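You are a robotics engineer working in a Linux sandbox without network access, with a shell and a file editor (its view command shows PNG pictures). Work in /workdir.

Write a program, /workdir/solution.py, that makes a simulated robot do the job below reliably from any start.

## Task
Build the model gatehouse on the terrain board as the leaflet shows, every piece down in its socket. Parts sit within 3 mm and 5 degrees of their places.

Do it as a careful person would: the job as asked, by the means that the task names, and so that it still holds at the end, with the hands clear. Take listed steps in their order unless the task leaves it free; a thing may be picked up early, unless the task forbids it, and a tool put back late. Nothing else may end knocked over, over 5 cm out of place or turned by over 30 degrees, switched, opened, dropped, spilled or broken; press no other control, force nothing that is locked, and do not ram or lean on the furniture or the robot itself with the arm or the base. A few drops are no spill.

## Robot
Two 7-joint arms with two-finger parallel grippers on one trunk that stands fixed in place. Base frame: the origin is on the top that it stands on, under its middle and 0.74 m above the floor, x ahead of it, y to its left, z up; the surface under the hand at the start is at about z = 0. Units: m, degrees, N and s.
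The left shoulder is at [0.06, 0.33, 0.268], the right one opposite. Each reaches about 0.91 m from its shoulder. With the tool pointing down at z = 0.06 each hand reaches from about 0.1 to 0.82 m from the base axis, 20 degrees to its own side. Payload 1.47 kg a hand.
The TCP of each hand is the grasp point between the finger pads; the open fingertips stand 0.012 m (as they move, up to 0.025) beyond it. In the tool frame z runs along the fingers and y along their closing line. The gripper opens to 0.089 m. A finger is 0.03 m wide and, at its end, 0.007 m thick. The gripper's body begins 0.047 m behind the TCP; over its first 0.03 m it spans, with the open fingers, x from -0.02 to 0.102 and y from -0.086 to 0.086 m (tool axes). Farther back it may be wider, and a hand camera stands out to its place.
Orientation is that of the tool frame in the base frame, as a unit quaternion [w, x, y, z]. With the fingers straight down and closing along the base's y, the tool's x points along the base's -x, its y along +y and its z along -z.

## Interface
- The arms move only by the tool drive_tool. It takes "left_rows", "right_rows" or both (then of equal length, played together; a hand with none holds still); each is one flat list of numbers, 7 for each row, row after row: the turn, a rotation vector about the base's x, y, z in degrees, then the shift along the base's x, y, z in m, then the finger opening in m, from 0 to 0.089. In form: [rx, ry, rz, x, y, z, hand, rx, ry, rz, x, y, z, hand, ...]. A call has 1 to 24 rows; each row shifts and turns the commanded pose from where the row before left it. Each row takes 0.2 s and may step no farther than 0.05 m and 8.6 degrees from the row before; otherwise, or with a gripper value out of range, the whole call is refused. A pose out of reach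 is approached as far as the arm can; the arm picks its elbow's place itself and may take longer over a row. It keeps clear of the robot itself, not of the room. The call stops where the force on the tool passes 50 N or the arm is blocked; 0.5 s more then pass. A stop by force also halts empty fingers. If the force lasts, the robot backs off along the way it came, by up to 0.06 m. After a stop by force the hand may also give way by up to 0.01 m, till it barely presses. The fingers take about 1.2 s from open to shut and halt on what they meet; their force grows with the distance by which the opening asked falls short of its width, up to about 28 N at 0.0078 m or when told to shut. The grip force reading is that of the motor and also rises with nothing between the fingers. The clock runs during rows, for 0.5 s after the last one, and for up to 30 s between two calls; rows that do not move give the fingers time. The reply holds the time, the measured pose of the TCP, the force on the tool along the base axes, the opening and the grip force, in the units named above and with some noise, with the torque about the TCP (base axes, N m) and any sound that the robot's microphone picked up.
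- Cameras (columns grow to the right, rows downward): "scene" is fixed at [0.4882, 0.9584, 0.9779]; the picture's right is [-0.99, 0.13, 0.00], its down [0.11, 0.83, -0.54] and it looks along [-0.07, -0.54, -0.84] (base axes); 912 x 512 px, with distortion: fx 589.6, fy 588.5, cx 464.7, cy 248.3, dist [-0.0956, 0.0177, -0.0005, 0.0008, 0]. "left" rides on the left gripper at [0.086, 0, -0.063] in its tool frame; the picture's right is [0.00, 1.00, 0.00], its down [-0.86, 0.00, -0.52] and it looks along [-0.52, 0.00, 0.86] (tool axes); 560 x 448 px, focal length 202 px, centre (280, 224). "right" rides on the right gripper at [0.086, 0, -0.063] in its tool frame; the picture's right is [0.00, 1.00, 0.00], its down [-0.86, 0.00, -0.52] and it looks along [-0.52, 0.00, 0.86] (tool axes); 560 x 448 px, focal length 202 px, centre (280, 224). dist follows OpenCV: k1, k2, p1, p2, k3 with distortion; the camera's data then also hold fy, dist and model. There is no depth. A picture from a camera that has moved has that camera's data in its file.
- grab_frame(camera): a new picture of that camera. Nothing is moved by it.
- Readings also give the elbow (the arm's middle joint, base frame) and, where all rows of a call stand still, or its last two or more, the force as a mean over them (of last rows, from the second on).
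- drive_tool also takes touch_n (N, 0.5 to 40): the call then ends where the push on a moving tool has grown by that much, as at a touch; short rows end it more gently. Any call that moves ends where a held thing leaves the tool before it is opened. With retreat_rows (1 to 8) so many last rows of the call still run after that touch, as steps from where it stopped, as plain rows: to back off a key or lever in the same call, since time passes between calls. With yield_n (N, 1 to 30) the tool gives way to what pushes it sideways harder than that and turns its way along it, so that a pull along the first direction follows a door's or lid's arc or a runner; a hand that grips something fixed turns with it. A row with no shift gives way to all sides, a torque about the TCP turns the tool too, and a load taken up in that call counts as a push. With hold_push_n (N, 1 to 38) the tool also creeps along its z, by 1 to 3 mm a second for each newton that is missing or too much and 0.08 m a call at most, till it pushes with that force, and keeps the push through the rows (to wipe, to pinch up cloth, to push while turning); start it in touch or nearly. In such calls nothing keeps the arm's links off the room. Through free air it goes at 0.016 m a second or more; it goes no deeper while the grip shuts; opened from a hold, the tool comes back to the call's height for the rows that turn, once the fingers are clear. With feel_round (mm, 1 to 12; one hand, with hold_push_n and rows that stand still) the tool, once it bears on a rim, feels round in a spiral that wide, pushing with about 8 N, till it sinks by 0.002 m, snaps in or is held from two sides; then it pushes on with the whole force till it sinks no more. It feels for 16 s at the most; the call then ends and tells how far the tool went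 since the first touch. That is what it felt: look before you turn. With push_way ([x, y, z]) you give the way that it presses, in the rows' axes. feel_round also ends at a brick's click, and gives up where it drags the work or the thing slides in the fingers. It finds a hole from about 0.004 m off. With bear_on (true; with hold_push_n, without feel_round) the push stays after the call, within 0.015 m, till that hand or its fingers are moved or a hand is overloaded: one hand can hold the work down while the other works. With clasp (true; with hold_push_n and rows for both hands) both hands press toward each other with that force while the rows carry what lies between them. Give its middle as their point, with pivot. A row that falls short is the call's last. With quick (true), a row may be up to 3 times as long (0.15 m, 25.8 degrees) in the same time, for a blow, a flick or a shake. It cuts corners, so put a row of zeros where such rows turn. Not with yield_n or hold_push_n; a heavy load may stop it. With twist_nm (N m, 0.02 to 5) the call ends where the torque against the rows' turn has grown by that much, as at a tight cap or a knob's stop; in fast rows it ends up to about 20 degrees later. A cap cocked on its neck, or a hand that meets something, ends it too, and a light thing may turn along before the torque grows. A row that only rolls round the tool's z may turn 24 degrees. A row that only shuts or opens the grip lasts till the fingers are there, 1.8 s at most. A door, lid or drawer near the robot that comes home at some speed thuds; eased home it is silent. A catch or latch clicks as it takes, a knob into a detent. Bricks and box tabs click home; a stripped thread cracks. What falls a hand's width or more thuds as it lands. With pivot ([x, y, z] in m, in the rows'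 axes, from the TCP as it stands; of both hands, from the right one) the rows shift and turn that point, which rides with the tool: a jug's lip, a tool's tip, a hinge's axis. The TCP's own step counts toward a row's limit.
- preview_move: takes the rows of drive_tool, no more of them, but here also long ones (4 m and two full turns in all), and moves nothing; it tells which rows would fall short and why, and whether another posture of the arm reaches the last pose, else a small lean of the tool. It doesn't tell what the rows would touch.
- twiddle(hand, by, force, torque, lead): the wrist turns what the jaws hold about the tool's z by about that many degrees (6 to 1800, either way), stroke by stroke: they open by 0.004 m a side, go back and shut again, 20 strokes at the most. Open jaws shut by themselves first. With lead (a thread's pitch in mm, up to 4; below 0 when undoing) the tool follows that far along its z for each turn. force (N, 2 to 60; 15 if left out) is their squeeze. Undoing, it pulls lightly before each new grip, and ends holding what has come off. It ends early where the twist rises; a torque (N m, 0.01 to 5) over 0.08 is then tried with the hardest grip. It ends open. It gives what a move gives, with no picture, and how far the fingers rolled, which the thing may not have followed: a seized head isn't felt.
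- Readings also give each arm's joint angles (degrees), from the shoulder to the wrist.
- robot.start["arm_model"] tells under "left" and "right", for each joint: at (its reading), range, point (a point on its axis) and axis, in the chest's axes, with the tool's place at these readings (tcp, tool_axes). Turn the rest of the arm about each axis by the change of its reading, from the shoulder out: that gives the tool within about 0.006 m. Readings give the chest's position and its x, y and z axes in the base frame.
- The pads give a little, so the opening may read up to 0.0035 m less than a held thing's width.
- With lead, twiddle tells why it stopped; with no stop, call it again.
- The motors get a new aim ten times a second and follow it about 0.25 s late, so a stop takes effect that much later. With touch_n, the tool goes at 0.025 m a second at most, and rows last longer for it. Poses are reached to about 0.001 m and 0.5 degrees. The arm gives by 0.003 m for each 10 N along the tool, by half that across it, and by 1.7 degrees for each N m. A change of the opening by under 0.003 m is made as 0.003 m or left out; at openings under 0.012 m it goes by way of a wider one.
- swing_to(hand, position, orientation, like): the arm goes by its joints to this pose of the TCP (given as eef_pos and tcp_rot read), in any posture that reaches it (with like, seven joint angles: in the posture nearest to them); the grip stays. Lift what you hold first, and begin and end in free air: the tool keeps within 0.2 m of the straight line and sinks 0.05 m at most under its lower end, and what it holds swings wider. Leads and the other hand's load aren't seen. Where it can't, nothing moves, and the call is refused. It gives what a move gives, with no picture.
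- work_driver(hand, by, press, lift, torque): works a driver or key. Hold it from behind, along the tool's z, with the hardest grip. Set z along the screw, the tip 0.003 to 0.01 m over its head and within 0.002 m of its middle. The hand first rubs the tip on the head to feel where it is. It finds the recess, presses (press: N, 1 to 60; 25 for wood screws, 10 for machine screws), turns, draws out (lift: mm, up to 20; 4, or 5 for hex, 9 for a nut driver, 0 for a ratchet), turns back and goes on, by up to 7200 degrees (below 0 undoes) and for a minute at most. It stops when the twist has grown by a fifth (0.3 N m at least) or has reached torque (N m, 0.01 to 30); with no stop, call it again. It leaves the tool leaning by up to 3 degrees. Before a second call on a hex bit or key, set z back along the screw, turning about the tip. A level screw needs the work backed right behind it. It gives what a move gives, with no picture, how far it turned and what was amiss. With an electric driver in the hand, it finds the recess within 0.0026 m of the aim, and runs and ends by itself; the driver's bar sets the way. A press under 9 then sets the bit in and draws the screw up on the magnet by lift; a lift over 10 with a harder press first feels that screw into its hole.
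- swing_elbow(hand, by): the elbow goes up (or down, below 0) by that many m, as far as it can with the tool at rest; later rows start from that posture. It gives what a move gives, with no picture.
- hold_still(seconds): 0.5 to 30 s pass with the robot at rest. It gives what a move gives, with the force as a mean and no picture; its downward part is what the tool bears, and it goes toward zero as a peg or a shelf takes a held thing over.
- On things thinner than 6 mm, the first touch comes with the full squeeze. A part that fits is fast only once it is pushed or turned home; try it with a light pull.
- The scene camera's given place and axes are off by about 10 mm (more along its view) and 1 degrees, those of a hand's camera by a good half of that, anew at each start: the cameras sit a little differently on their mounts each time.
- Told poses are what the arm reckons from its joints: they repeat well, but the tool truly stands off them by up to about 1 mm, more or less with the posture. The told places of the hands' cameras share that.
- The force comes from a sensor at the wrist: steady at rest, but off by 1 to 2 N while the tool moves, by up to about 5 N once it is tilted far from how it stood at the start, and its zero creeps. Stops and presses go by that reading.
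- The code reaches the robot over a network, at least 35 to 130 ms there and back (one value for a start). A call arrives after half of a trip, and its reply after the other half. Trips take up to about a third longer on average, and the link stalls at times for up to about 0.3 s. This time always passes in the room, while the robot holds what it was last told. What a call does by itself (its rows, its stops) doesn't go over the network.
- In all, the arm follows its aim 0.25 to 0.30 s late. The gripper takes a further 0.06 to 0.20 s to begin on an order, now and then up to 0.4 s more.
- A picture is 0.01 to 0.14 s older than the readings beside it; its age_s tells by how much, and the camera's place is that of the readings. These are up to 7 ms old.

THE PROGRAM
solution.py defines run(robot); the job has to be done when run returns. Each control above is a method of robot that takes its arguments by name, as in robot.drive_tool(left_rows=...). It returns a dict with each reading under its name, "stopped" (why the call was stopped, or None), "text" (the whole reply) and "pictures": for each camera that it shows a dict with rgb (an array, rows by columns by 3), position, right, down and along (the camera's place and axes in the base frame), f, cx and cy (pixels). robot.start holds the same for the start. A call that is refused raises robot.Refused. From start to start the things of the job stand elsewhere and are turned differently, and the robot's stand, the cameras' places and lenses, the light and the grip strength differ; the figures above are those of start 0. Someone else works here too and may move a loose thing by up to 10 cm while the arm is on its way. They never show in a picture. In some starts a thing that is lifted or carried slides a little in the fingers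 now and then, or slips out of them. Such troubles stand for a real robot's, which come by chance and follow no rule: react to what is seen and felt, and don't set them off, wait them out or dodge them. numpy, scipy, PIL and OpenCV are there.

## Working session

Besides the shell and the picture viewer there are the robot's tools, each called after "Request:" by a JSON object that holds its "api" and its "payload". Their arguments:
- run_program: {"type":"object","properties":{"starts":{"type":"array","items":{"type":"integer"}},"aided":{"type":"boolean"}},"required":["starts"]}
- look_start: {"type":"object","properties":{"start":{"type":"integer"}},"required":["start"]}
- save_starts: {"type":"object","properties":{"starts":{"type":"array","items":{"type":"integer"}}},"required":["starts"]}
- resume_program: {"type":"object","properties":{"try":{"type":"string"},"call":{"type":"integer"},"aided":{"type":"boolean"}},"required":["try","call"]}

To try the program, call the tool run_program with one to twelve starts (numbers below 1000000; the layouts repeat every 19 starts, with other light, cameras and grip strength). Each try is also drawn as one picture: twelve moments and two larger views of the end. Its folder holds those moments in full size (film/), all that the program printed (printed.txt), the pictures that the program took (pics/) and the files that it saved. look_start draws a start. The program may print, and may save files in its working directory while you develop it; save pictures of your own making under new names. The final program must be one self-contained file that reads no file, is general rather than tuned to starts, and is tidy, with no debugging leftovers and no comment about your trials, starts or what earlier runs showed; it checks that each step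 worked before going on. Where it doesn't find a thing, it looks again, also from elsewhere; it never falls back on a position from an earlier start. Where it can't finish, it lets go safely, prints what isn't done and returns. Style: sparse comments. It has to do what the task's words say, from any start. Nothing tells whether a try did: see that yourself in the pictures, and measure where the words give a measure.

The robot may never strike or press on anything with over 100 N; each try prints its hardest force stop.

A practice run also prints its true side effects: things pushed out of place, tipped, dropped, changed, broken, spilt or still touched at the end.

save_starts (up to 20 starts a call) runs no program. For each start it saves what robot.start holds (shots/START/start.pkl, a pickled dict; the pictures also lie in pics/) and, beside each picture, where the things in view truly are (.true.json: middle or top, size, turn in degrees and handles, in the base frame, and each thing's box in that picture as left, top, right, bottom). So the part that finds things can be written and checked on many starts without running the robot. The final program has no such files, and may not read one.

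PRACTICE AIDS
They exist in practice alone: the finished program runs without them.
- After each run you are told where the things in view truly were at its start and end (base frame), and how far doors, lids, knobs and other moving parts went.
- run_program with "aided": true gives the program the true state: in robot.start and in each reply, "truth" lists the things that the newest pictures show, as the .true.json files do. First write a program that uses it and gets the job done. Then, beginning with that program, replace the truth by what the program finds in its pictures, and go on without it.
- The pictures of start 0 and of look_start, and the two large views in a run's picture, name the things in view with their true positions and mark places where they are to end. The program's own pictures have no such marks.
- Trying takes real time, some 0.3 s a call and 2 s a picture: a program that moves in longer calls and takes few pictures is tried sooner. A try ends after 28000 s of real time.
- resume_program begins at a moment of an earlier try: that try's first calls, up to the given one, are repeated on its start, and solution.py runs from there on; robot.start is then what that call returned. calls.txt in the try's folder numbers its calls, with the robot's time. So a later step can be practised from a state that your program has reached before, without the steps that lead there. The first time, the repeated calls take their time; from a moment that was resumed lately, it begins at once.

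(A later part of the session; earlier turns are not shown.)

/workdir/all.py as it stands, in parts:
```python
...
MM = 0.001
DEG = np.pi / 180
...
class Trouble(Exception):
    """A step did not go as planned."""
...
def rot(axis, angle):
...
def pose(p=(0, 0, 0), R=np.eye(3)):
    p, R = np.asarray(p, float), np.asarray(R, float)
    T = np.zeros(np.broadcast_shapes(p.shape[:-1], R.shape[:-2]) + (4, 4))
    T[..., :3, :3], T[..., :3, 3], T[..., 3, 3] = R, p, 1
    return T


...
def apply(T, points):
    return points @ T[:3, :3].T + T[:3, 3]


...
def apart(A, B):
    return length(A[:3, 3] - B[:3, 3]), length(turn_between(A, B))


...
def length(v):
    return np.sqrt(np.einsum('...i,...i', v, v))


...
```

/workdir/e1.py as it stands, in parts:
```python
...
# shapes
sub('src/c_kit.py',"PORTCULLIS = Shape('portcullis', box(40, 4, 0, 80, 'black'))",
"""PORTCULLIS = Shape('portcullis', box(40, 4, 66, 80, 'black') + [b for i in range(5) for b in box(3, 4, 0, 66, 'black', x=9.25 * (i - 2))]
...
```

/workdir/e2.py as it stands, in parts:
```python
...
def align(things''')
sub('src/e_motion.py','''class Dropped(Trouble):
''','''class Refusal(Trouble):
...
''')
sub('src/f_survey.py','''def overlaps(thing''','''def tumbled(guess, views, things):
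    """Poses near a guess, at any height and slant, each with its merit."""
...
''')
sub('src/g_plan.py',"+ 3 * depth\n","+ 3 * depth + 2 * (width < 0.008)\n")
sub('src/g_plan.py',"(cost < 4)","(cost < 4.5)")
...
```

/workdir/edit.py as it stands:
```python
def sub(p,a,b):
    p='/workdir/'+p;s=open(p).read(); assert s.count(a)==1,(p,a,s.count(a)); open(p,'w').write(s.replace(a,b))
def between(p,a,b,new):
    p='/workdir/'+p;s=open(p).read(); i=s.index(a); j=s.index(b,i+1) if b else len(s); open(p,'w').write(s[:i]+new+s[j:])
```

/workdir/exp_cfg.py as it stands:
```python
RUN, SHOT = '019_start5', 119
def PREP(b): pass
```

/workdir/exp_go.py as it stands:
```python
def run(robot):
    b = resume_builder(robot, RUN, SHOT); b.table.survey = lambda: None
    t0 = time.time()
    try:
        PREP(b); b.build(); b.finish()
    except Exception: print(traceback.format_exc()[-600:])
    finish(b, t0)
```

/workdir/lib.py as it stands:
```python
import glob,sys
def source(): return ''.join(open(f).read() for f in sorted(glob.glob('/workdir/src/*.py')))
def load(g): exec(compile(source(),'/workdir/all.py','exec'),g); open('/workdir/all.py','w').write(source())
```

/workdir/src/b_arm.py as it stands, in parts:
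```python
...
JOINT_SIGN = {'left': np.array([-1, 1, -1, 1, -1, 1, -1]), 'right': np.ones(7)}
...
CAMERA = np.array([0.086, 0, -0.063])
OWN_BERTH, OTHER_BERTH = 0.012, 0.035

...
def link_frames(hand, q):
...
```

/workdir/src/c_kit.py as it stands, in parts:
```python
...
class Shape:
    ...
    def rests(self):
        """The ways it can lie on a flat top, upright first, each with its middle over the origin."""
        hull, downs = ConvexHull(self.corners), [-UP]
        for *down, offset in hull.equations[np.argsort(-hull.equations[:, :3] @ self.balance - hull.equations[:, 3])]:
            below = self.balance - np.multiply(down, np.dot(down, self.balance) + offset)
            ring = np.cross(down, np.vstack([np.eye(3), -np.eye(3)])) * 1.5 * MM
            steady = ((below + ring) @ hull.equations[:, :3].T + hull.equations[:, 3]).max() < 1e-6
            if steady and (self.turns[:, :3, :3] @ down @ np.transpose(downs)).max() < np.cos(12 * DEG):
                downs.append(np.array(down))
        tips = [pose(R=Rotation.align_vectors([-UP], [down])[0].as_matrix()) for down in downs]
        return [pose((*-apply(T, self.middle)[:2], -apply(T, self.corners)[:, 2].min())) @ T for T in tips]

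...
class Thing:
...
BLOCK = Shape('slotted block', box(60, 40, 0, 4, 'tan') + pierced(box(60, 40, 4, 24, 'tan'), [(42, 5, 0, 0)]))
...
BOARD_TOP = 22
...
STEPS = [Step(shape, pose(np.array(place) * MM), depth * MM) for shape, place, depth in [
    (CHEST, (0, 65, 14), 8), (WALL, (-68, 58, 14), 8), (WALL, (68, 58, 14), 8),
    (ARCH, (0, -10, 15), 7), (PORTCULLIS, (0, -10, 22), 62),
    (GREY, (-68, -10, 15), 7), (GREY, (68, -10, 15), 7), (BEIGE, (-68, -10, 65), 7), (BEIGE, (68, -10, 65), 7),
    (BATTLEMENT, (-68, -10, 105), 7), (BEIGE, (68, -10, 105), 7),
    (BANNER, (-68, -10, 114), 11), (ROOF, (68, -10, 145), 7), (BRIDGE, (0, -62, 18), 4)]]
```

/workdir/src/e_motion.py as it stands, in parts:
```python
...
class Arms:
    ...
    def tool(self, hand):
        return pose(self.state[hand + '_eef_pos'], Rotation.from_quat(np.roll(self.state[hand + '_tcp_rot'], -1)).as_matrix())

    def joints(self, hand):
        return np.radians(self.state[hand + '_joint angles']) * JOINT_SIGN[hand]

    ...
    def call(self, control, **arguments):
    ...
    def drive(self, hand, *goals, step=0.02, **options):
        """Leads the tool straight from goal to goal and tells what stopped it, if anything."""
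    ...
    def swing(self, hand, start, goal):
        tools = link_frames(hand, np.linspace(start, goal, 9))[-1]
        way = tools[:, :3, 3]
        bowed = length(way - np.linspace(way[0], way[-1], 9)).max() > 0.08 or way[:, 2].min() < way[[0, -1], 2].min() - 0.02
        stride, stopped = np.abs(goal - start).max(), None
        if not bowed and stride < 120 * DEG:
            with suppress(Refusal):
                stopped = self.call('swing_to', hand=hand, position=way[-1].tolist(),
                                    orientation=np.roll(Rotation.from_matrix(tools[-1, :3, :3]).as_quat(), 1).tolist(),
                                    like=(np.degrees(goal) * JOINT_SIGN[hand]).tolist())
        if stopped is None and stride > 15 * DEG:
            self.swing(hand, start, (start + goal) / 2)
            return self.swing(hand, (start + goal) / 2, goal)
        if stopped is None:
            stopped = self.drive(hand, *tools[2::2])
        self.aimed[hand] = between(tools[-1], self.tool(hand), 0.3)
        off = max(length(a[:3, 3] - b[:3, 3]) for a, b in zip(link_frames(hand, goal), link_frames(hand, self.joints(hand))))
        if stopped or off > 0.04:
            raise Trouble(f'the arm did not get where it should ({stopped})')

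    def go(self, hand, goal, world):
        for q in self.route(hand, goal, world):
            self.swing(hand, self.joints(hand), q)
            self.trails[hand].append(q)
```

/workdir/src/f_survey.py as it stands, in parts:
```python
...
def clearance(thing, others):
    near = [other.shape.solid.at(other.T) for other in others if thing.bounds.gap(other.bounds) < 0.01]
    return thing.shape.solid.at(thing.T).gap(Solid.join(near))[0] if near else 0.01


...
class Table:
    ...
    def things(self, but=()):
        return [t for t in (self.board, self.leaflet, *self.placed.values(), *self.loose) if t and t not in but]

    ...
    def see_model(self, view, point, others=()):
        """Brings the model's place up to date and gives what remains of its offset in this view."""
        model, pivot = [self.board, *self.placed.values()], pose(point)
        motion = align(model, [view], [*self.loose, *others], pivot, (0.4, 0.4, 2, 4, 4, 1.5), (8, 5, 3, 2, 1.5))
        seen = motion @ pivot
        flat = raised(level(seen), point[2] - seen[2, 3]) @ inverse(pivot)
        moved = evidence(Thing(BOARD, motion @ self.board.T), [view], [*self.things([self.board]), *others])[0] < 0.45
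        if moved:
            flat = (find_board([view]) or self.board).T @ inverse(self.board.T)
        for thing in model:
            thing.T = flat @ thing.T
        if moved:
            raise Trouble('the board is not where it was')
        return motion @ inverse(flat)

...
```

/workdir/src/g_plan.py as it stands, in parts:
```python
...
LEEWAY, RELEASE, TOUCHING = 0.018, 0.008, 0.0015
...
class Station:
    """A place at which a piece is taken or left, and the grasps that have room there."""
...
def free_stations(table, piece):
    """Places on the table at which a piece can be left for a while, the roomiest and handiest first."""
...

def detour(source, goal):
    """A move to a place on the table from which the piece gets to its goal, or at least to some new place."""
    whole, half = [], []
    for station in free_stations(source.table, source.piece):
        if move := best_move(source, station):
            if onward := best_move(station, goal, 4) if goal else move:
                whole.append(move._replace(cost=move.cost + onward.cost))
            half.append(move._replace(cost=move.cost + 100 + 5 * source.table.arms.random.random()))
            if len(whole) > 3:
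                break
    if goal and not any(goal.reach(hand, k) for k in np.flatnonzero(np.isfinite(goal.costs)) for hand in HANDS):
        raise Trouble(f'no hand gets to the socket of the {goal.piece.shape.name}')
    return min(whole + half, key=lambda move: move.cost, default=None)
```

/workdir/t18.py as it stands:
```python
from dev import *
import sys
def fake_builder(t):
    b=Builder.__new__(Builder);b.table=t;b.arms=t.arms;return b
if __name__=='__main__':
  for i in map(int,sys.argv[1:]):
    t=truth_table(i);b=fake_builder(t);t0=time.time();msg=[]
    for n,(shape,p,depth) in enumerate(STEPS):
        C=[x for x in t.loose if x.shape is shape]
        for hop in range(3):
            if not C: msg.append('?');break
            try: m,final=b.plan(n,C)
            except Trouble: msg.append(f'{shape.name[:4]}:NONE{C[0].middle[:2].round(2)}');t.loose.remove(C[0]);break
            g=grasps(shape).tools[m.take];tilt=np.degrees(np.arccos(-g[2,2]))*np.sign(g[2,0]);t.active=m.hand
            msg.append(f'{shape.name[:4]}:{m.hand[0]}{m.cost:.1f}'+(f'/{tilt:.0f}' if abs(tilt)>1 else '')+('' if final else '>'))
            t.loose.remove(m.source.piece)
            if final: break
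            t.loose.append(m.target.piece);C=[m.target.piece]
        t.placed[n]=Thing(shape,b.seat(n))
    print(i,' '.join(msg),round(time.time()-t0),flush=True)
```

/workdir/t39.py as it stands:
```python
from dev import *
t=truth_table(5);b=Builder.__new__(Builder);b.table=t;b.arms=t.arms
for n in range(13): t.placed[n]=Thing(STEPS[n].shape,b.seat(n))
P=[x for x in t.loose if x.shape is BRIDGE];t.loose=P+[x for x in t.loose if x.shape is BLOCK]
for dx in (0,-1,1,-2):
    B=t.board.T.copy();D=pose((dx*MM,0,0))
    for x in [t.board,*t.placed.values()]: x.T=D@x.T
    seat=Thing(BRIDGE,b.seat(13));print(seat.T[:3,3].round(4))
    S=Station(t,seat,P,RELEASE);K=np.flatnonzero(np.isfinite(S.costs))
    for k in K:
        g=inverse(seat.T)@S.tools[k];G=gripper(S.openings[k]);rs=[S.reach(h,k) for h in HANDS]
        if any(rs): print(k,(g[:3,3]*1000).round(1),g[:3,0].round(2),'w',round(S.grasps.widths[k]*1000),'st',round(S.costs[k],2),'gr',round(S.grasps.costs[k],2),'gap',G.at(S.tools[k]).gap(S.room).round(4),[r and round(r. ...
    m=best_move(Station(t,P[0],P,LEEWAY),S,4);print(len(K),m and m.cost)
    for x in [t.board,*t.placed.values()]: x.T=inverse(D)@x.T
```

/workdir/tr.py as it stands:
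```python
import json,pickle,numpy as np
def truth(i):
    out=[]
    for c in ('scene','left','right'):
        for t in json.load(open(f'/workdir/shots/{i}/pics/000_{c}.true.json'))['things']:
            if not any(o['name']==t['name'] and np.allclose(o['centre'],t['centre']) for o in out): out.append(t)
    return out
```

```bash
cd /workdir && export OMP_NUM_THREADS=1 && sed -i 's/OWN_BERTH, OTHER_BERTH = 0.012/OWN_BERTH, OTHER_BERTH = 0.01/' src/b_arm.py && python3 t39.py && python3 build.py tail_dbg.py exp_head.py exp_cfg.py exp_go.py
```

```text
[0.203 0.3   0.018]
6834 [  0.  -16.   37.8] [0. 1. 0.] w 40 st 2.06 gr 3.79 gap [0.0021] [np.float64(5.2), None]
6842 [  0.  -20.   33.8] [0. 1. 0.] w 40 st 1.47 gr 2.39 gap [0.0049] [np.float64(12.8), None]
6843 [  0.  -20.   37.8] [0. 1. 0.] w 40 st 1.19 gr 4.12 gap [0.0051] [np.float64(12.7), None]
7 10.970292920573296
[0.202 0.3   0.018]
6834 [  0.  -16.   37.8] [0. 1. 0.] w 40 st 2.06 gr 3.79 gap [0.0021] [np.float64(6.5), None]
6842 [  0.  -20.   33.8] [0. 1. 0.] w 40 st 1.47 gr 2.39 gap [0.0049] [np.float64(14.9), None]
6843 [  0.  -20.   37.8] [0. 1. 0.] w 40 st 1.19 gr 4.12 gap [0.0051] [np.float64(14.9), None]
7 9.839529091331945
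[0.204 0.3   0.018]
6834 [  0.  -16.   37.8] [0. 1. 0.] w 40 st 2.06 gr 3.79 gap [0.0021] [np.float64(5.1), None]
6842 [  0.  -20.   33.8] [0. 1. 0.] w 40 st 1.47 gr 2.39 gap [0.0049] [np.float64(10.7), None]
6843 [  0.  -20.   37.8] [0. 1. 0.] w 40 st 1.19 gr 4.12 gap [0.0051] [np.float64(10.7), None]
8 9.918194697883802
[0.201 0.3   0.018]
6834 [  0.  -16.   37.8] [0. 1. 0.] w 40 st 2.06 gr 3.79 gap [0.0021] [np.float64(8.6), None]
6842 [  0.  -20.   33.8] [0. 1. 0.] w 40 st 1.47 gr 2.39 gap [0.0049] [np.float64(17.7), None]
6843 [  0.  -20.   37.8] [0. 1. 0.] w 40 st 1.19 gr 4.12 gap [0.0051] [np.float64(17.0), None]
5 10.880846589507069
1987 lines
```

Request:
{"api": "resume_program", "payload": {"try": "019_start5", "call": 494, "aided": true}}

```text
start 5: the program ran to its end; ended at 1868 s after 731 calls; force stops 0; side effects: gh bridge is still touched; picture: runs/023_start5/film.png
truly, at the start (base frame, m): grey tower storey middle [0.487, 0.704, 0.029], turned -27.0 degrees; grey tower storey middle [0.108, 0.164, 0.029], turned -98.0 degrees; beige tower storey middle [0.034, 0.475, 0.024], turned 50.0 degrees; beige tower storey middle [0.177, -0.067, 0.024], turned -8.0 degrees; beige tower storey middle [0.365, 0.101, 0.024], turned -93.0 degrees; battlement middle [0.345, 0.516, 0.015], turned -112.0 degrees; yellow banner middle [0.385, 0.622, 0.039], turned -91.0 degrees; red roof middle [0.435, 0.202, 0.029], turned -106.0 degrees; gate arch middle [0.322, 0.754, 0.035], turned 108.0 degrees; portcullis middle [0.187, 0.62, 0.044], turned -115.0 degrees; curtain wall middle [0.47, 0.54, 0.027], turned 41.0 degrees; curtain wall middle [0.332, 0.026, 0.027], turned 77.0 degrees; wooden bridge middle [0.44, 0.065, 0.009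], turned 12.0 degrees; treasure chest middle [0.244, -0.153, 0.014], turned 167.0 degrees; slotted block middle [0.187, 0.62, 0.012], turned -115.0 degrees; masking tape middle [0.68, -0.15, 0.013], turned -75.0 degrees
truly, at the end (base frame, m): grey tower storey middle [0.255, 0.232, 0.044], turned 180.0 degrees; beige tower storey middle [0.255, 0.232, 0.129], turned 0.0 degrees; beige tower storey middle [0.255, 0.231, 0.089], turned -90.0 degrees; red roof middle [0.255, 0.232, 0.174], turned 180.0 degrees; gate arch middle [0.255, 0.299, 0.05], turned 90.0 degrees; curtain wall middle [0.323, 0.232, 0.041], turned 90.0 degrees; wooden bridge middle [0.204, 0.299, 0.156], turned -90.0 degrees; treasure chest middle [0.33, 0.3, 0.028], turned -90.0 degrees; terrain board middle [0.265, 0.3, 0.011], turned -90.0 degrees; slotted block middle [0.187, 0.62, 0.012], turned -115.0 degrees
Trouble: the arm did not get where it should ().
Trouble: the arm did not get where it should ().
Trouble: the arm did not get where it should ().
Trouble: the arm did not get where it should ().
Trouble: the arm did not get where it should ().
Trouble: the arm did not get where it should ().
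Trouble: the arm did not get where it should ().
Trouble: the arm did not get where it should ().
Trouble: the arm did not get where it should ().
Trouble: the arm did not get where it should ().
Trouble: the arm did not get where it should ().
Trouble: the arm did not get where it should ().
Trouble: the arm did not get where it should ().
Traceback (most recent call last):
  File "solution.py", line 1985, in run
    PREP(b); b.build(); b.finish()
             ~~~~~~~^^
  File "solution.py", line 1809, in build
    raise Trouble('too many attempts came to nothing')
<run_path>.Trouble: too many attempts came to nothing

rim hits 0 feels 0 slides 0 placed 13 views 124 calls 609 time 1868.0 real 891 cpu 88 MB 261
```

```bash
cd /workdir && head -90 runs/023_start5/notes.txt | cut -c1-250
```

```text
  picture 0 left
  picture 1 right
STEP 13 bridge t=800 left cost 7.5 at [0.41, 0.14, 0.01] grasp [-0.0, -16.0, 33.8] z [0.0, 0.0, -1.0] final True
  picture 2 left
  sees bridge True [-0.1, 0.2, 0.0] -0.1 0.82
  drive [-0.1, -0.5, -80.5] miss [0.5, 0.1, -0.3] [-0.0, 0.2, -0.1] F [-0.6, -0.6, -0.3] w 58.0 
  picture 3 left
  sees bridge True [-0.2, -0.2, -0.0] 0.3 0.82
  drive [-0.7, -0.3, -25.4] miss [0.7, 0.2, -0.3] [0.2, -0.3, 0.0] F [-0.4, -0.8, -0.6] w 58.0 
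  drive [0.0, 0.0, 110.0] miss [-0.5, -0.8, 0.3] [0.0, 0.0, 0.0] F [-0.4, -0.8, -0.5] w 40.0 
  !call swing_to the robot refused a move (it found no way there; nothing moved) left from [-35.0, -15.0, 4.0, 140.0, -41.0, 17.0, -66.0] to [-44.0, -25.0, 10.0, 143.0, -82.0, -13.0, 0.0] other [0.0, -30.0, 0.0, 110.0, -0.0, 100.0, 0.0]
  !call swing_to the robot refused a move (it found no way there; nothing moved) left from [-42.0, -25.0, 9.0, 144.0, -80.0, -13.0, -2.0] to [-51.0, -35.0, 16.0, 146.0, -123.0, -44.0, 66.0] other [0.0, -30.0, 0.0, 110.0, -0.0, 100.0, 0.0]
  !call swing_to the robot refused a move (it found no way there; nothing moved) left from [-61.0, -46.0, 22.0, 149.0, -164.0, -75.0, 131.0] to [-59.0, -42.0, 25.0, 158.0, -161.0, -63.0, 131.0] other [0.0, -30.0, 0.0, 110.0, -0.0, 100.0, 0.0]
  drive [-0.2, -0.3, -60.2] miss [-0.5, -0.3, -0.0] [0.0, -0.0, -0.1] F [-0.6, -0.7, -0.3] w 40.0 
! place Trouble the arm did not get where it should ()
  !call swing_to the robot refused a move (it found no way there; nothing moved) left from [-76.0, -40.0, 20.0, 139.0, -119.0, -52.0, 48.0] to [-68.0, -25.0, 14.0, 135.0, -79.0, -19.0, -15.0] other [0.0, -30.0, 0.0, 110.0, -0.0, 100.0, 0.0]
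  !call swing_to the robot refused a move (it found no way there; nothing moved) left from [-63.0, -24.0, 11.0, 135.0, -76.0, -18.0, -18.0] to [-57.0, -9.0, 7.0, 129.0, -39.0, 15.0, -76.0] other [0.0, -30.0, 0.0, 110.0, -0.0, 100.0, 0.0]
  picture 4 left
  held kept [-0.1, -0.1, 0.6] [-0.0, 0.1, -0.1] ev [0.81, 0.86] true-fit [0.6, 0.0, -1.0] zspan 0.0
  drive [0.1, -0.4, -84.5] miss [-0.3, -0.7, 0.4] [0.0, -0.2, 0.1] F [-0.4, -0.5, -0.2] w 40.0 
  picture 5 left
  held kept [0.0, -0.1, 1.1] [0.0, 0.4, -0.1] ev [0.83, 0.86] true-fit [0.5, 0.3, -1.3] zspan -0.0
  drive [0.3, 0.6, -33.1] miss [0.6, -0.3, 7.6] [-0.1, 0.2, 0.1] F [-0.5, -0.6, 0.0] w 40.0 TOUCH
  drive [0.0, 0.1, 105.5] miss [-0.3, 0.3, -0.3] [0.0, 0.0, 0.0] F [-0.5, -1.0, -0.6] w 48.1 
  picture 6 left
  sees bridge True [0.7, 0.5, 0.0] -0.3 0.82
  done set_down
  done put_aside
  picture 7 left
  model moved [-0.0, -0.2, 0.0] -0.1 rest [-0.0, -0.0, -0.4] [-0.1, 0.0, -0.0] ev 0.79
  picture 8 left
  model moved [-0.5, -0.0, 0.0] 0.1 rest [-0.0, 0.0, -0.6] [-0.2, -0.2, -0.0] ev 0.71
  seated 0 True views 2 merit 0.60
  seated 1 True views 2 merit 0.70
  seated 2 True views 2 merit 0.71
  seated 3 True views 2 merit 0.68
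  seated 4 True views 2 merit 0.68
  seated 9 True views 2 merit 0.75
  seated 11 True views 2 merit 0.64
  seated 12 True views 2 merit 0.68
  picture 9 left
  model moved [0.1, 0.0, 0.0] -0.0 rest [0.0, -0.0, -0.1] [-0.0, -0.0, 0.0] ev 0.81
  seated 8 True views 2 merit 0.68
  seated 10 True views 2 merit 0.64
  picture 10 left
  model moved [0.1, -0.3, 0.0] 0.1 rest [-0.0, -0.0, -0.3] [0.1, -0.3, 0.0] ev 0.65
  seated 5 True views 2 merit 0.55
  seated 6 False views 2 merit 0.37
  seated 7 True views 2 merit 0.75
  picture 11 left
  model moved [-0.5, -0.6, 0.0] -0.1 rest [-0.0, -0.0, 0.7] [-0.3, 0.1, -0.0] ev 0.64
  seated 6 True views 3 merit 0.52
  done inspect
STEP 13 bridge t=889 left cost 9.5 at [0.38, 0.0, 0.01] grasp [0.0, 16.0, 33.8] z [0.0, 0.0, -1.0] final True
  picture 12 left
  sees bridge True [0.0, -1.4, 0.0] 0.1 0.83
  drive [-0.3, -1.4, -79.6] miss [0.2, -0.6, 0.3] [0.0, 0.0, -0.2] F [-0.6, -0.7, -0.2] w 58.0 
  picture 13 left
  sees bridge True [-0.2, 1.0, 0.0] -0.1 0.82
  drive [-0.6, 1.4, -25.9] miss [-0.0, -0.2, 0.1] [0.0, 0.0, 0.1] F [-0.8, -1.0, 0.2] w 58.0 
  drive [0.0, 0.0, 110.0] miss [0.1, 0.0, -0.4] [0.0, 0.0, 0.0] F [-0.8, -1.0, -0.6] w 40.0 
  !call swing_to the robot refused a move (it found no way there; nothing moved) left from [-37.0, -10.0, -6.0, 134.0, -40.0, 18.0, 67.0] to [-44.0, -21.0, 3.0, 139.0, -82.0, -13.0, 89.0] other [0.0, -30.0, 0.0, 110.0, -0.0, 100.0, 0.0]
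  !call swing_to the robot refused a move (it found no way there; nothing moved) left from [-42.0, -22.0, 2.0, 141.0, -75.0, -12.0, 81.0] to [-52.0, -33.0, 13.0, 144.0, -123.0, -44.0, 110.0] other [0.0, -30.0, 0.0, 110.0, -0.0, 100.0, 0.0]
  !call swing_to the robot refused a move (it found no way there; nothing moved) left from [-61.0, -46.0, 22.0, 149.0, -164.0, -74.0, 131.0] to [-59.0, -42.0, 25.0, 158.0, -161.0, -63.0, 131.0] other [0.0, -30.0, 0.0, 110.0, -0.0, 100.0, 0.0]
  drive [-0.5, -1.2, -60.5] miss [-0.6, -0.3, 0.3] [0.0, -0.0, 0.2] F [-0.8, -0.6, 0.0] w 40.0 
! place Trouble the arm did not get where it should ()
  !call swing_to the robot refused a move (it found no way there; nothing moved) left from [-75.0, -40.0, 19.0, 140.0, -119.0, -52.0, 48.0] to [-67.0, -25.0, 14.0, 135.0, -78.0, -19.0, -15.0] other [0.0, -30.0, 0.0, 110.0, -0.0, 100.0, 0.0]
  !call swing_to the robot refused a move (it found no way there; nothing moved) left from [-65.0, -25.0, 12.0, 135.0, -77.0, -18.0, -17.0] to [-57.0, -9.0, 7.0, 129.0, -39.0, 15.0, -76.0] other [0.0, -30.0, 0.0, 110.0, -0.0, 100.0, 0.0]
  picture 14 left
  held kept [-0.1, -0.1, 0.4] [-0.0, 0.0, -0.1] ev [0.79, 0.85] true-fit [0.7, 0.8, 0.0] zspan 0.0
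  drive [-0.1, 0.6, -84.5] miss [-0.1, -0.4, -0.1] [0.3, -0.0, 0.1] F [-0.7, -0.8, -0.1] w 40.0 
  picture 15 left
  held kept [-0.1, -0.3, 0.8] [0.0, 0.3, -0.1] ev [0.82, 0.86] true-fit [0.4, 0.2, -0.5] zspan -0.0
  drive [0.1, 0.6, -32.9] miss [0.5, 0.0, 7.3] [-0.1, 0.2, 0.1] F [-0.6, -0.8, 0.5] w 40.0 TOUCH
  drive [0.1, 0.1, 105.5] miss [-0.6, 0.2, 0.4] [0.0, -0.2, 0.0] F [-0.8, -0.4, -0.7] w 48.1 
  picture 16 left
  sees bridge True [-0.0, 0.7, 0.0] -0.1 0.81
  done set_down
  done put_aside
  picture 17 left
  model moved [0.0, 0.8, 0.0] -0.1 rest [-0.0, 0.0, -0.5] [-0.1, -0.0, 0.0] ev 0.79
  picture 18 left
  model moved [0.3, 0.1, 0.0] 0.1 rest [0.0, -0.0, -0.6] [-0.2, -0.2, -0.0] ev 0.72
  seated 0 True views 2 merit 0.60
  seated 1 True views 2 merit 0.72
  seated 2 True views 2 merit 0.70
  seated 3 True views 2 merit 0.67
  seated 4 True views 2 merit 0.71
  seated 9 True views 2 merit 0.77
  seated 11 True views 2 merit 0.65
```

```bash
cd /workdir && grep -n -e "^STEP" -e "^!" runs/023_start5/notes.txt | cut -c1-150 | tail -32; tail -12 runs/023_start5/notes.txt | cut -c1-250; python3 - <<'E'
from dev import *
L=pickle.load(open('runs/023_start5/log.pkl','rb'))
print(L['shots'][3]['state'].keys())
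E
grep -n "drive_tool" runs/023_start5/calls.txt | head -3; ls runs/023_start5
```

```text
3:STEP 13 bridge t=800 left cost 7.5 at [0.41, 0.14, 0.01] grasp [-0.0, -16.0, 33.8] z [0.0, 0.0, -1.0] final True
15:! place Trouble the arm did not get where it should ()
54:STEP 13 bridge t=889 left cost 9.5 at [0.38, 0.0, 0.01] grasp [0.0, 16.0, 33.8] z [0.0, 0.0, -1.0] final True
66:! place Trouble the arm did not get where it should ()
105:STEP 13 bridge t=973 left cost 11.7 at [0.38, 0.0, 0.01] grasp [0.0, 16.0, 33.8] z [0.0, 0.0, -1.0] final True
117:! place Trouble the arm did not get where it should ()
156:STEP 13 bridge t=1058 left cost 13.5 at [0.38, 0.0, 0.01] grasp [0.0, 16.0, 33.8] z [0.0, 0.0, -1.0] final True
168:! place Trouble the arm did not get where it should ()
207:STEP 13 bridge t=1146 left cost 15.5 at [0.38, 0.0, 0.01] grasp [0.0, 16.0, 33.8] z [0.0, 0.0, -1.0] final True
220:! place Trouble the arm did not get where it should ()
259:STEP 13 bridge t=1232 left cost 17.5 at [0.38, 0.0, 0.01] grasp [0.0, 16.0, 33.8] z [0.0, 0.0, -1.0] final True
271:! place Trouble the arm did not get where it should ()
310:STEP 13 bridge t=1317 left cost 19.6 at [0.38, 0.0, 0.01] grasp [0.0, 16.0, 33.8] z [0.0, 0.0, -1.0] final True
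322:! place Trouble the arm did not get where it should ()
361:STEP 13 bridge t=1402 left cost 21.4 at [0.38, 0.0, 0.01] grasp [0.0, 16.0, 33.8] z [0.0, 0.0, -1.0] final True
373:! place Trouble the arm did not get where it should ()
412:STEP 13 bridge t=1490 left cost 23.4 at [0.38, -0.0, 0.01] grasp [0.0, 16.0, 33.8] z [0.0, 0.0, -1.0] final True
424:! place Trouble the arm did not get where it should ()
463:STEP 13 bridge t=1576 left cost 25.5 at [0.38, 0.0, 0.01] grasp [0.0, 16.0, 33.8] z [0.0, 0.0, -1.0] final True
475:! place Trouble the arm did not get where it should ()
514:STEP 13 bridge t=1663 left cost 27.4 at [0.38, -0.0, 0.01] grasp [0.0, 16.0, 33.8] z [0.0, 0.0, -1.0] final True
526:! place Trouble the arm did not get where it should ()
565:STEP 13 bridge t=1752 left cost 29.5 at [0.38, 0.0, 0.01] grasp [0.0, 16.0, 33.8] z [0.0, 0.0, -1.0] final True
577:! place Trouble the arm did not get where it should ()
616:STEP 13 bridge t=1839 left cost 31.4 at [0.38, -0.0, 0.01] grasp [0.0, 16.0, 33.8] z [0.0, 0.0, -1.0] final True
628:! place Trouble the arm did not get where it should ()
  picture 122 left
  sees bridge True [0.1, -1.1, 0.0] 0.2 0.79
  drive [0.1, -1.0, -80.2] miss [0.4, 0.2, 0.1] [0.2, 0.2, -0.2] F [-0.7, -0.8, -0.5] w 58.0 
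  picture 123 left
  sees bridge True [-0.0, 1.1, 0.0] -0.2 0.83
  drive [-0.4, 0.8, -25.5] miss [-0.4, 0.2, 0.3] [-0.3, -0.0, -0.0] F [-0.5, -0.8, -0.5] w 58.0 
  drive [0.0, 0.0, 110.0] miss [0.0, -0.4, -0.0] [-0.1, 0.1, 0.1] F [-0.6, -0.9, -0.3] w 40.0 
  !call swing_to the robot refused a move (it found no way there; nothing moved) left from [-37.0, -10.0, -5.0, 134.0, -40.0, 18.0, 67.0] to [-45.0, -21.0, 4.0, 139.0, -82.0, -13.0, 89.0] other [0.0, -30.0, 0.0, 110.0, -0.0, 100.0, 0.0]
  !call swing_to the robot refused a move (it found no way there; nothing moved) left from [-43.0, -22.0, 2.0, 141.0, -75.0, -13.0, 81.0] to [-52.0, -33.0, 13.0, 144.0, -123.0, -44.0, 110.0] other [0.0, -30.0, 0.0, 110.0, -0.0, 100.0, 0.0]
  !call swing_to the robot refused a move (it found no way there; nothing moved) left from [-61.0, -46.0, 22.0, 150.0, -164.0, -74.0, 131.0] to [-59.0, -42.0, 25.0, 158.0, -161.0, -63.0, 131.0] other [0.0, -30.0, 0.0, 110.0, -0.0, 100.0, 0.0]
  drive [0.0, -0.9, -60.3] miss [-0.1, 0.2, 0.1] [0.1, 0.1, 0.2] F [-0.4, -1.0, -0.4] w 40.0 
! place Trouble the arm did not get where it should ()
dict_keys(['stopped', 'text', 'time_s', 'left_eef_pos', 'left_tcp_rot', 'left_contact_force', 'left_mean force', 'left_moment', 'left_grip_width', 'left_grip_force', 'left_joint angles', 'left_elbow', 'right_eef_pos', 'right_tcp_rot', 'right_contact_force', 'right_mean force', 'right_moment', 'right_grip_width', 'right_grip_force', 'right_joint angles', 'right_elbow', 'chest position', 'chest axes'])
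1:1 0.8 s drive_tool
12:12 13.8 s drive_tool
118:118 198.4 s drive_tool
calls.txt
film
film.png
log.pkl
notes.txt
pics
printed.txt
solution.py
```

```bash
cd /workdir && export OMP_NUM_THREADS=1 && python3 - <<'E'
from edit import *
between('src/e_motion.py','        stride, stopped = np.abs(goal - start).max(), None','    def go(','''        stride = np.abs(goal - start).max()
        if not bowed and stride < 120 * DEG:
            with suppress(Refusal):
                stopped = self.call('swing_to', hand=hand, position=way[-1].tolist(),
                                    orientation=np.roll(Rotation.from_matrix(tools[-1, :3, :3]).as_quat(), 1).tolist(),
                                    like=(np.degrees(goal) * JOINT_SIGN[hand]).tolist())
                self.aimed[hand] = between(tools[-1], self.tool(hand), 0.3)
                off = np.subtract(link_frames(hand, goal), link_frames(hand, self.joints(hand)))[:, :3, 3]
                if stopped or length(off).max() > 0.04:
                    raise Trouble('the arm did not get where it should')
                return
        if stride > 15 * DEG:
            self.swing(hand, start, (start + goal) / 2)
            self.swing(hand, (start + goal) / 2, goal)
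        elif self.drive(hand, *tools[2::2]) or apart(self.tool(hand), tools[-1])[0] > 0.04:
            raise Trouble('the hand did not get where it should')

''')
E
python3 build.py tail_dbg.py exp_head.py exp_cfg.py exp_go.py
```

```text
1988 lines
```

Request:
{"api": "resume_program", "payload": {"try": "019_start5", "call": 494, "aided": true}}

```text
start 5: the program ran to its end; ended at 893 s after 59 calls; force stops 0; side effects: none; picture: runs/024_start5/film.png
truly, at the start (base frame, m): grey tower storey middle [0.487, 0.704, 0.029], turned -27.0 degrees; grey tower storey middle [0.108, 0.164, 0.029], turned -98.0 degrees; beige tower storey middle [0.034, 0.475, 0.024], turned 50.0 degrees; beige tower storey middle [0.177, -0.067, 0.024], turned -8.0 degrees; beige tower storey middle [0.365, 0.101, 0.024], turned -93.0 degrees; battlement middle [0.345, 0.516, 0.015], turned -112.0 degrees; yellow banner middle [0.385, 0.622, 0.039], turned -91.0 degrees; red roof middle [0.435, 0.202, 0.029], turned -106.0 degrees; gate arch middle [0.322, 0.754, 0.035], turned 108.0 degrees; portcullis middle [0.187, 0.62, 0.044], turned -115.0 degrees; curtain wall middle [0.47, 0.54, 0.027], turned 41.0 degrees; curtain wall middle [0.332, 0.026, 0.027], turned 77.0 degrees; wooden bridge middle [0.44, 0.065, 0.009], turned 12.0 degrees; treasure chest middle [0.244, -0.153, 0.014], turned 167.0 degrees; slotted block middle [0.187, 0.62, 0.012], turned -115.0 degrees; masking tape middle [0.68, -0.15, 0.013], turned -75.0 degrees
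truly, at the end (base frame, m): grey tower storey middle [0.256, 0.368, 0.044], turned 90.0 degrees; grey tower storey middle [0.255, 0.232, 0.044], turned 180.0 degrees; beige tower storey middle [0.255, 0.232, 0.129], turned 0.0 degrees; beige tower storey middle [0.255, 0.231, 0.089], turned -90.0 degrees; beige tower storey middle [0.256, 0.367, 0.089], turned -90.0 degrees; battlement middle [0.256, 0.368, 0.12], turned -90.0 degrees; yellow banner middle [0.256, 0.368, 0.153], turned -90.0 degrees; red roof middle [0.255, 0.232, 0.174], turned -180.0 degrees; gate arch middle [0.255, 0.299, 0.05], turned 90.0 degrees; portcullis middle [0.256, 0.299, 0.062], turned -90.0 degrees; curtain wall middle [0.323, 0.368, 0.041], turned 90.0 degrees; curtain wall middle [0.323, 0.232, 0.041], turned 90.0 degrees; wooden bridge middle [0.203, 0.299, 0.027], turned -90.0 degrees; treasure chest middle [0.33, 0.3, 0.028], turned -90.0 degrees
rim hits 0 feels 1 slides 0 placed 14 views 14 calls 47 time 892.5 real 100 cpu 9 MB 238
```

```bash
cd /workdir && cat runs/024_start5/notes.txt | cut -c1-200 | head -50; sed -n '/^STEP 4 /,$p' runs/019_start6/notes.txt | grep -v "model moved" | cut -c1-170 | head -90
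```

```text
  picture 0 left
  picture 1 right
STEP 13 bridge t=800 left cost 7.5 at [0.41, 0.14, 0.01] grasp [-0.0, -16.0, 33.8] z [0.0, 0.0, -1.0] final True
  picture 2 left
  sees bridge True [-0.2, 0.3, 0.0] 0.0 0.83
  drive [-0.5, 0.1, -80.2] miss [-0.3, 0.2, -0.1] [0.0, -0.2, -0.1] F [-0.8, -0.7, -0.1] w 58.0 
  picture 3 left
  sees bridge True [0.0, -0.3, 0.0] 0.1 0.84
  drive [0.3, -0.4, -25.7] miss [0.5, -0.5, 0.0] [0.0, -0.2, -0.2] F [-0.9, -0.7, -0.3] w 58.0 
  drive [0.0, 0.0, 110.0] miss [-0.6, -0.1, 0.3] [0.0, -0.0, 0.1] F [-0.6, -0.2, -0.7] w 40.0 
  !call swing_to the robot refused a move (it found no way there; nothing moved) left from [-30.0, -15.0, -1.0, 140.0, -41.0, 17.0, -65.0] to [-40.0, -25.0, 6.0, 143.0, -83.0, -13.0, 1.0] other [0.0, 
  !call swing_to the robot refused a move (it found no way there; nothing moved) left from [-37.0, -25.0, 4.0, 144.0, -80.0, -12.0, -2.0] to [-49.0, -35.0, 14.0, 146.0, -123.0, -44.0, 67.0] other [0.0
  !call swing_to the robot refused a move (it found no way there; nothing moved) left from [-61.0, -46.0, 22.0, 149.0, -164.0, -74.0, 130.0] to [-59.0, -42.0, 25.0, 158.0, -161.0, -63.0, 131.0] other 
  drive [-0.1, 0.2, -59.7] miss [-0.0, -0.2, 0.2] [0.4, -0.2, -0.0] F [-0.6, -0.6, -0.6] w 40.0 
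  picture 4 left
  held kept [-0.1, -0.1, 0.7] [0.0, 0.1, -0.1] ev [0.77, 0.76] true-fit [-0.1, 0.7, -1.3] zspan 0.0
  model moved [-0.6, 0.3, 0.0] -0.0 rest [0.0, 0.0, -0.0] [-0.2, 0.1, 0.0] ev 0.7
  drive [-0.7, 0.4, -120.4] miss [0.2, 0.7, 0.5] [-0.1, 0.1, 0.1] F [-0.4, -0.9, -0.2] w 40.0 
  picture 5 left
  held kept [0.0, -0.1, 1.1] [0.0, 0.1, -0.0] ev [0.53, 0.06] true-fit [0.5, 0.6, -1.6] zspan -0.0
  model moved [0.7, 0.6, 0.0] -0.3 rest [0.0, -0.0, -0.0] [-0.0, -0.1, -0.0] ev 0.68
  drive [0.5, 0.1, -11.2] miss [0.0, 0.2, 5.0] [-0.1, 0.2, -0.0] F [-0.6, -0.3, 0.5] w 40.0 TOUCH
  picture 6 left
  held kept [-0.0, -0.0, -0.0] [-0.0, -0.0, 0.0] ev [0.34, 0.05] true-fit [0.1, 0.7, 0.2] zspan 0.0
  model moved [-0.3, 0.0, 0.0] -0.2 rest [-0.0, -0.0, 0.0] [0.0, -0.0, 0.0] ev 0.48
  FEEL [-0.8, -0.1, 0.1] stopped in row 1 (left hand): it sank and bears again, or is held from two sides; the commanded pose is now the measured one
  picture 7 left
  held kept [-0.0, -0.0, 0.0] [0.0, -0.0, -0.0] ev [0.31, 0.05] true-fit [0.9, 0.4, -0.5] zspan 1.0
  model moved [-0.2, -0.0, 0.0] -0.1 rest [-0.0, 0.0, 0.1] [0.0, 0.0, 0.0] ev 0.51
  drive [0.1, -0.2, 125.5] miss [-0.3, 0.5, 0.2] [-0.1, 0.0, -0.1] F [-0.4, -0.7, -0.2] w 48.1 
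  picture 8 left
  model moved [-0.0, -0.7, 0.0] 0.6 rest [-0.0, -0.0, 0.2] [-0.2, 0.1, -0.0] ev 0.76
  seated 13 True views 1 merit 0.76
  picture 9 left
  model moved [0.1, -0.3, 0.0] -0.1 rest [0.0, -0.0, -0.5] [-0.1, -0.0, 0.0] ev 0.78
  picture 10 left
  model moved [-0.2, -0.1, 0.0] 0.1 rest [-0.0, 0.0, -0.6] [-0.2, -0.2, -0.0] ev 0.7
  seated 0 True views 2 merit 0.61
  seated 1 True views 2 merit 0.71
  seated 2 True views 2 merit 0.71
  seated 3 True views 2 merit 0.71
  seated 4 True views 2 merit 0.71
  seated 9 True views 2 merit 0.75
  seated 11 True views 2 merit 0.65
  seated 12 True views 2 merit 0.69
  picture 11 left
  model moved [0.1, -0.1, 0.0] -0.0 rest [0.0, -0.0, -0.0] [0.0, 0.0, 0.0] ev 0.81
  seated 8 True views 2 merit 0.67
  seated 10 True views 2 merit 0.62
  seated 13 True views 2 merit 0.77
STEP 4 portcullis t=513 left cost 5.2 at [0.21, 0.3, 0.04] grasp [-0.0, -14.3, 89.0] z [0.0, 0.26, -0.97] final True
  picture 72 left
  sees portcullis True [-0.7, -0.8, 0.0] 0.3 0.49
  drive [1.1, 0.7, -20.4] miss [-0.7, 0.1, -0.5] [-0.1, -0.1, -0.0] F [-0.1, 0.8, -0.6] w 58.0 
  picture 73 left
  sees portcullis True [-0.7, -0.2, 0.0] -0.2 0.55
  drive [-6.9, -5.1, -29.4] miss [0.5, 0.1, 0.1] [-0.1, -0.1, 0.2] F [0.2, 0.4, -0.4] w 58.0 
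  drive [0.0, 0.0, 110.0] miss [-0.6, 0.2, -0.2] [0.0, 0.0, 0.0] F [0.1, 0.3, -0.6] w 40.0 
  picture 74 left
  held SLID [0.9, 0.0, -1.8] [-0.0, -2.5, -0.1] ev [0.79, 0.96] true-fit [-0.2, 0.6, 1.3] zspan 0.0
! place Trouble the portcullis sits badly in the fingers
  picture 75 left
  held kept [-0.2, -0.2, 0.4] [0.1, 0.1, 0.0] ev [0.75, 0.96] true-fit [1.0, 0.0, 0.7] zspan 0.0
  drive [0.0, -0.1, -86.1] miss [0.5, 0.5, 0.1] [0.1, 0.2, 0.3] F [-0.1, 0.6, -0.7] w 40.0 
  picture 76 left
  held kept [-0.1, -0.1, 0.3] [0.0, 0.1, -0.0] ev [0.78, 0.95] true-fit [0.4, -0.4, 0.6] zspan -0.0
  drive [-0.7, -0.4, -33.5] miss [0.9, 0.4, 9.0] [0.1, 0.2, 0.3] F [0.0, 0.5, 0.5] w 40.0 TOUCH
  drive [0.0, -6.2, 49.5] miss [-0.2, -0.5, -0.1] [-0.4, -0.2, -0.4] F [-0.2, 0.4, -0.6] w 48.1 
  picture 77 left
  sees portcullis False [0.0, 0.0, 0.0] 0.0 0.28
! set_down Trouble the portcullis is not where it was
! put_aside Trouble the portcullis is not where it was
  picture 78 left
  picture 79 left
  picture 80 left
  picture 81 left
  study portcullis [0.011, 0.132, 0.002] -> 0.71 [0.011, 0.132, 0.001] cpu 106
  FOUND portcullis [0.011, 0.132, 0.001] up [-0.01, 1.0, 0.01]
  picture 82 left
  picture 83 left
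  seated 0 False views 2 merit 0.48
  seated 1 True views 2 merit 0.71
  seated 2 True views 2 merit 0.68
  seated 3 True views 2 merit 0.68
  picture 84 left
  seated 0 True views 3 merit 0.50
  done inspect
STEP 4 portcullis t=621 left cost 106.7 at [0.01, 0.13, 0.0] grasp [0.0, 24.3, 45.5] z [-0.0, -1.0, 0.0] final False
  picture 85 left
  sees portcullis True [0.0, -0.4, 0.0] -0.1 0.73
  drive [0.3, -0.3, -90.4] miss [-0.5, -0.3, 0.6] [-0.0, 0.1, -0.2] F [-0.1, 0.3, -0.5] w 58.0 
  picture 86 left
  sees portcullis True [-0.2, -0.6, 0.0] -0.0 0.78
  drive [0.1, -0.3, -20.7] miss [-1.0, -0.3, 0.1] [-0.0, 0.1, -0.3] F [-0.5, 0.2, -0.3] w 58.0 
  drive [0.0, 0.0, 110.0] miss [0.3, 0.2, -0.3] [0.0, 0.0, 0.0] F [-0.3, 0.2, -0.9] w 40.0 
  !call swing_to the robot refused a move (it found no way there; nothing moved) left from [144.0, -44.0, 42.0, 155.0, -92.0, -29.0, -79.0] to [120.0, -48.0, 45.0, 163.0,
  !call swing_to the portcullis slipped out of the fingers left from [133.0, -45.0, 43.0, 158.0, -73.0, -9.0, -63.0] to [132.0, -46.0, 43.0, 159.0, -70.0, -9.0, -64.0] ot
  swing stopped stopped (left hand): the held thing left the tool; the commanded pose is now the measured one
! set_down Dropped the portcullis slipped out of the fingers
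  picture 87 left
  picture 88 left
  picture 89 left
  picture 90 left
  picture 91 left
  picture 92 right
  picture 93 right
  picture 94 right
  picture 95 right
  picture 96 right
  picture 97 left
  picture 98 left
  picture 99 left
  picture 100 left
  picture 101 right
  picture 102 right
  picture 103 right
  picture 104 right
  picture 105 right
  study portcullis [0.344, 0.11, 0.062] -> 0.00 None cpu 221
  picture 106 right
  picture 107 right
  picture 108 right
  study portcullis [0.312, 0.096, 0.062] -> 0.43 [0.32, 0.066, 0.065] cpu 231
! seek Trouble a portcullis was not found
  picture 109 right
  picture 110 right
  seated 0 True views 2 merit 0.66
  seated 1 True views 2 merit 0.85
  seated 2 True views 2 merit 0.76
  seated 3 True views 2 merit 0.77
  done inspect
  picture 111 right
  picture 112 right
  picture 113 right
  picture 114 right
  study portcullis [0.376, 0.015, 0.062] -> 0.48 [0.359, -0.005, 0.082] cpu 245
  picture 115 right
  picture 116 right
  picture 117 right
  picture 118 right
```

```bash
cd /workdir && cat t31.py t30.py; grep -h "model moved" runs/01[5-9]_*/notes.txt runs/02*/notes.txt | awk '{print $NF}' | sort -n | uniq -c | head -12
```

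```text
from dev import *
from t18 import fake_builder
import sys
rng=np.random.default_rng(1)
n=4;shape=PORTCULLIS;rest=shape.rests[1];print(len(grasps(shape).tools))
for i in map(int,sys.argv[1:]):
        t=truth_table(i);b=fake_builder(t);t0=time.time()
        for k in range(n):
            C=[x for x in t.loose if x.shape is STEPS[k].shape]
            if C: t.loose.remove(C[0])
            t.placed[k]=Thing(STEPS[k].shape,b.seat(k))
        t.loose=[x for x in t.loose if x.shape is not shape]
        cells=TABLE[t.open_top(.04)&(length(TABLE-t.board.middle)<.3)&~beside(t.loose,.05)]
        x=Thing(shape,pose(cells[rng.integers(len(cells))],rot(2,rng.uniform(0,6.3)))@rest);t.loose.append(x);msg=[]
        for hop in range(3):
            try: m,final=b.plan(n,[x])
            except Trouble: msg.append(f'NONE {x.middle.round(2)} {np.isfinite(Station(t,x,[x],RELEASE).costs).sum()}');break
            G=m.source.grasps;g=G.tools[m.take]
            msg.append(f'{m.hand[0]}{m.cost:.1f} g{G.costs[m.take]:.1f} w{G.widths[m.take]*1000:.0f} slant {np.degrees(np.arccos(-m.source.tools[m.take][2,2])):.0f}/{np.degrees(np.arccos(-m.target.tools[m.leave][2,2])):.0f} {(g[1:3,3]*1000).round()}'+('' if final else f'>{m.target.piece.T[2,:3].round(1)}'));t.loose.remove(x);t.active=m.hand
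            if final: break
            x=m.target.piece;t.loose.append(x)
        print('L',i,' '.join(msg),f'{time.time()-t0:.0f}s',flush=True)
from dev import *
from t18 import fake_builder
import sys
rng=np.random.default_rng(int(sys.argv[1]))
for n in map(int,sys.argv[2:]):
    shape=STEPS[n].shape
    for r,rest in enumerate(shape.rests):
        i=rng.integers(19);t=truth_table(i);b=fake_builder(t);t0=time.time()
        for k in range(n):
            C=[x for x in t.loose if x.shape is STEPS[k].shape]
            if C: t.loose.remove(C[0])
            t.placed[k]=Thing(STEPS[k].shape,b.seat(k))
        t.loose=[x for x in t.loose if x.shape is not shape]
        cells=TABLE[t.open_top(.04)&(length(TABLE-t.board.middle)<.3)&~beside(t.loose,.05)]
        x=Thing(shape,pose(cells[rng.integers(len(cells))],rot(2,rng.uniform(0,6.3)))@rest);t.loose.append(x);msg=[]
        for hop in range(5):
            try: m,final=b.plan(n,[x])
            except Trouble: msg.append('NONE');break
            msg.append(f'{m.hand[0]}{m.cost:.1f}'+('' if final else f'>{m.target.piece.T[2,:3].round(1)}'));t.loose.remove(x);t.active=m.hand
            if final: break
            x=m.target.piece;t.loose.append(x)
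        print(shape.name,rest[2,:3].round(1),'L',i,' '.join(msg),f'{time.time()-t0:.0f}s',flush=True)
      1 0.48
      1 0.49
      1 0.5
      1 0.51
      2 0.55
      1 0.56
      4 0.57
      8 0.58
      3 0.59
      3 0.6
      9 0.61
      5 0.62
```

```bash
cd /workdir && export OMP_NUM_THREADS=1 && python3 - <<'E'
from edit import *
sub('src/f_survey.py',"*others])[0] < 0.45\n        if moved:","*others])[0] < 0.38\n        if moved:")
between('src/c_kit.py','''        """The ways it can lie''','        tips = [','''        """The ways it can lie steadily on a flat top, upright first, each with its middle over the origin."""
        faces, downs = ConvexHull(self.corners).equations, []
        heights = -faces @ np.r_[self.balance, 1]
        for k in np.argsort(heights - (faces[:, 2] < -0.999)):
            down = faces[k, :3]
            ring = self.balance + heights[k] * (down + 0.11 * np.cross(down, np.vstack([np.eye(3), -np.eye(3)])))
            steady = (ring @ faces[:, :3].T + faces[:, 3]).max() < 1e-6
            if steady and all((self.turns[:, :3, :3] @ down @ other).max() < np.cos(12 * DEG) for other in downs):
                downs.append(down)
''')
sub('src/g_plan.py','def detour(source, goal):','''def ledges(table, piece):
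    """Places at which a flat piece juts out over the board's edge, so that a slanted hand can take it."""
    shape = piece.shape
    for rest in shape.rests:
        if 2 * apply(rest, shape.middle)[2] < 0.015:
            jutting = pose((0.02 - shape.size[2] / 2, 0, BOARD_TOP * MM), rot(2, -np.arctan2(rest[1, 2], rest[0, 2]))) @ rest
            for x, y, angle in ((-125, -65, 180), (125, -65, 0), (-75, -105, 270), (75, -105, 270)):
                thing = Thing(shape, table.board.T @ pose((x * MM, y * MM, 0), rot(2, angle * DEG)) @ jutting)
                if clearance(thing, table.things([piece, table.board])) > 0.005:
                    yield Station(table, thing, [piece], RELEASE)


def detour(source, goal):''')
sub('src/g_plan.py',"    for station in free_stations(source.table, source.piece):\n","    table, piece = source.table, source.piece\n    for station in itertools.chain(ledges(table, piece) if goal else (), free_stations(table, piece)):\n")
sub('src/g_plan.py',"5 * source.table.arms","5 * table.arms")
E
cat > t40.py <<'E'
from dev import *
for s in dict.fromkeys(x.shape for x in STEPS): print(s.name,[(r[2,:3].round(2).tolist(),round(2000*apply(r,s.middle)[2])) for r in s.rests])
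print(BLOCK.rests[0].round(2))
E
python3 t40.py; sed -i 's/rest=shape.rests\[1\]/rest=shape.rests[0]/' t31.py; timeout 500 python3 t31.py 0 1 2 3 5 6
```

```text
chest [([0.0, 0.0, 1.0], 27), ([0.0, 1.0, 0.0], 22), ([-0.0, 0.0, -1.0], 27), ([-1.0, 0.0, 0.0], 34)]
curtain wall [([0.0, 0.0, 1.0], 54), ([-1.0, 0.0, 0.0], 16), ([-0.0, 0.0, -1.0], 54), ([0.0, -1.0, 0.0], 74)]
gate arch [([0.0, 0.0, 1.0], 69), ([0.0, 1.0, 0.0], 22), ([-0.0, 0.0, -1.0], 69), ([1.0, 0.0, 0.0], 78)]
portcullis [([0.0, 1.0, 0.0], 4)]
grey storey [([0.0, 0.0, 1.0], 57), ([0.0, 1.0, 0.0], 52), ([-0.0, 0.0, -1.0], 57), ([0.7, 0.0, 0.72], 67)]
beige storey [([0.0, 0.0, 1.0], 47), ([-0.0, 0.0, -1.0], 47), ([1.0, 0.0, 0.0], 52)]
battlement [([0.0, 0.0, 1.0], 29), ([-0.0, 0.0, -1.0], 29), ([0.0, -1.0, 0.0], 57)]
banner [([0.0, 0.0, 1.0], 78), ([0.0, 1.0, -0.08], 10), ([0.99, 0.0, 0.16], 26)]
roof [([0.0, 0.0, 1.0], 58), ([0.85, 0.0, -0.53], 37)]
bridge [([0.0, 0.0, 1.0], 17), ([-0.0, 0.0, -1.0], 17), ([1.0, 0.0, 0.0], 40), ([0.0, 1.0, 0.0], 64)]
[[1. 0. 0. 0.]
 [0. 1. 0. 0.]
 [0. 0. 1. 0.]
 [0. 0. 0. 1.]]
28588
L 0 l11.5 g3.2 w40 slant 0/0 [24. 45.]>[0. 1. 0.] l6.7 g4.0 w40 slant 30/60 [12. 94.] 7s
L 1 r11.8 g3.2 w40 slant 0/0 [24. 45.]>[0. 1. 0.] l7.4 g2.8 w40 slant 30/60 [12. 90.] 49s
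L 2 l12.5 g3.2 w40 slant 0/0 [24. 45.]>[0. 1. 0.] l7.0 g2.8 w40 slant 30/60 [12. 90.] 24s
L 3 l11.8 g3.2 w40 slant 0/0 [24. 45.]>[0. 1. 0.] l6.9 g2.8 w40 slant 30/60 [12. 90.] 27s
L 5 l15.6 g3.2 w40 slant 0/0 [24. 45.]>[0. 1. 0.] l7.0 g2.8 w40 slant 30/60 [12. 90.] 11s
L 6 l11.6 g3.2 w40 slant 0/0 [24. 45.]>[0. 1. 0.] l6.8 g3.5 w40 slant 15/75 [14. 88.] 7s
```

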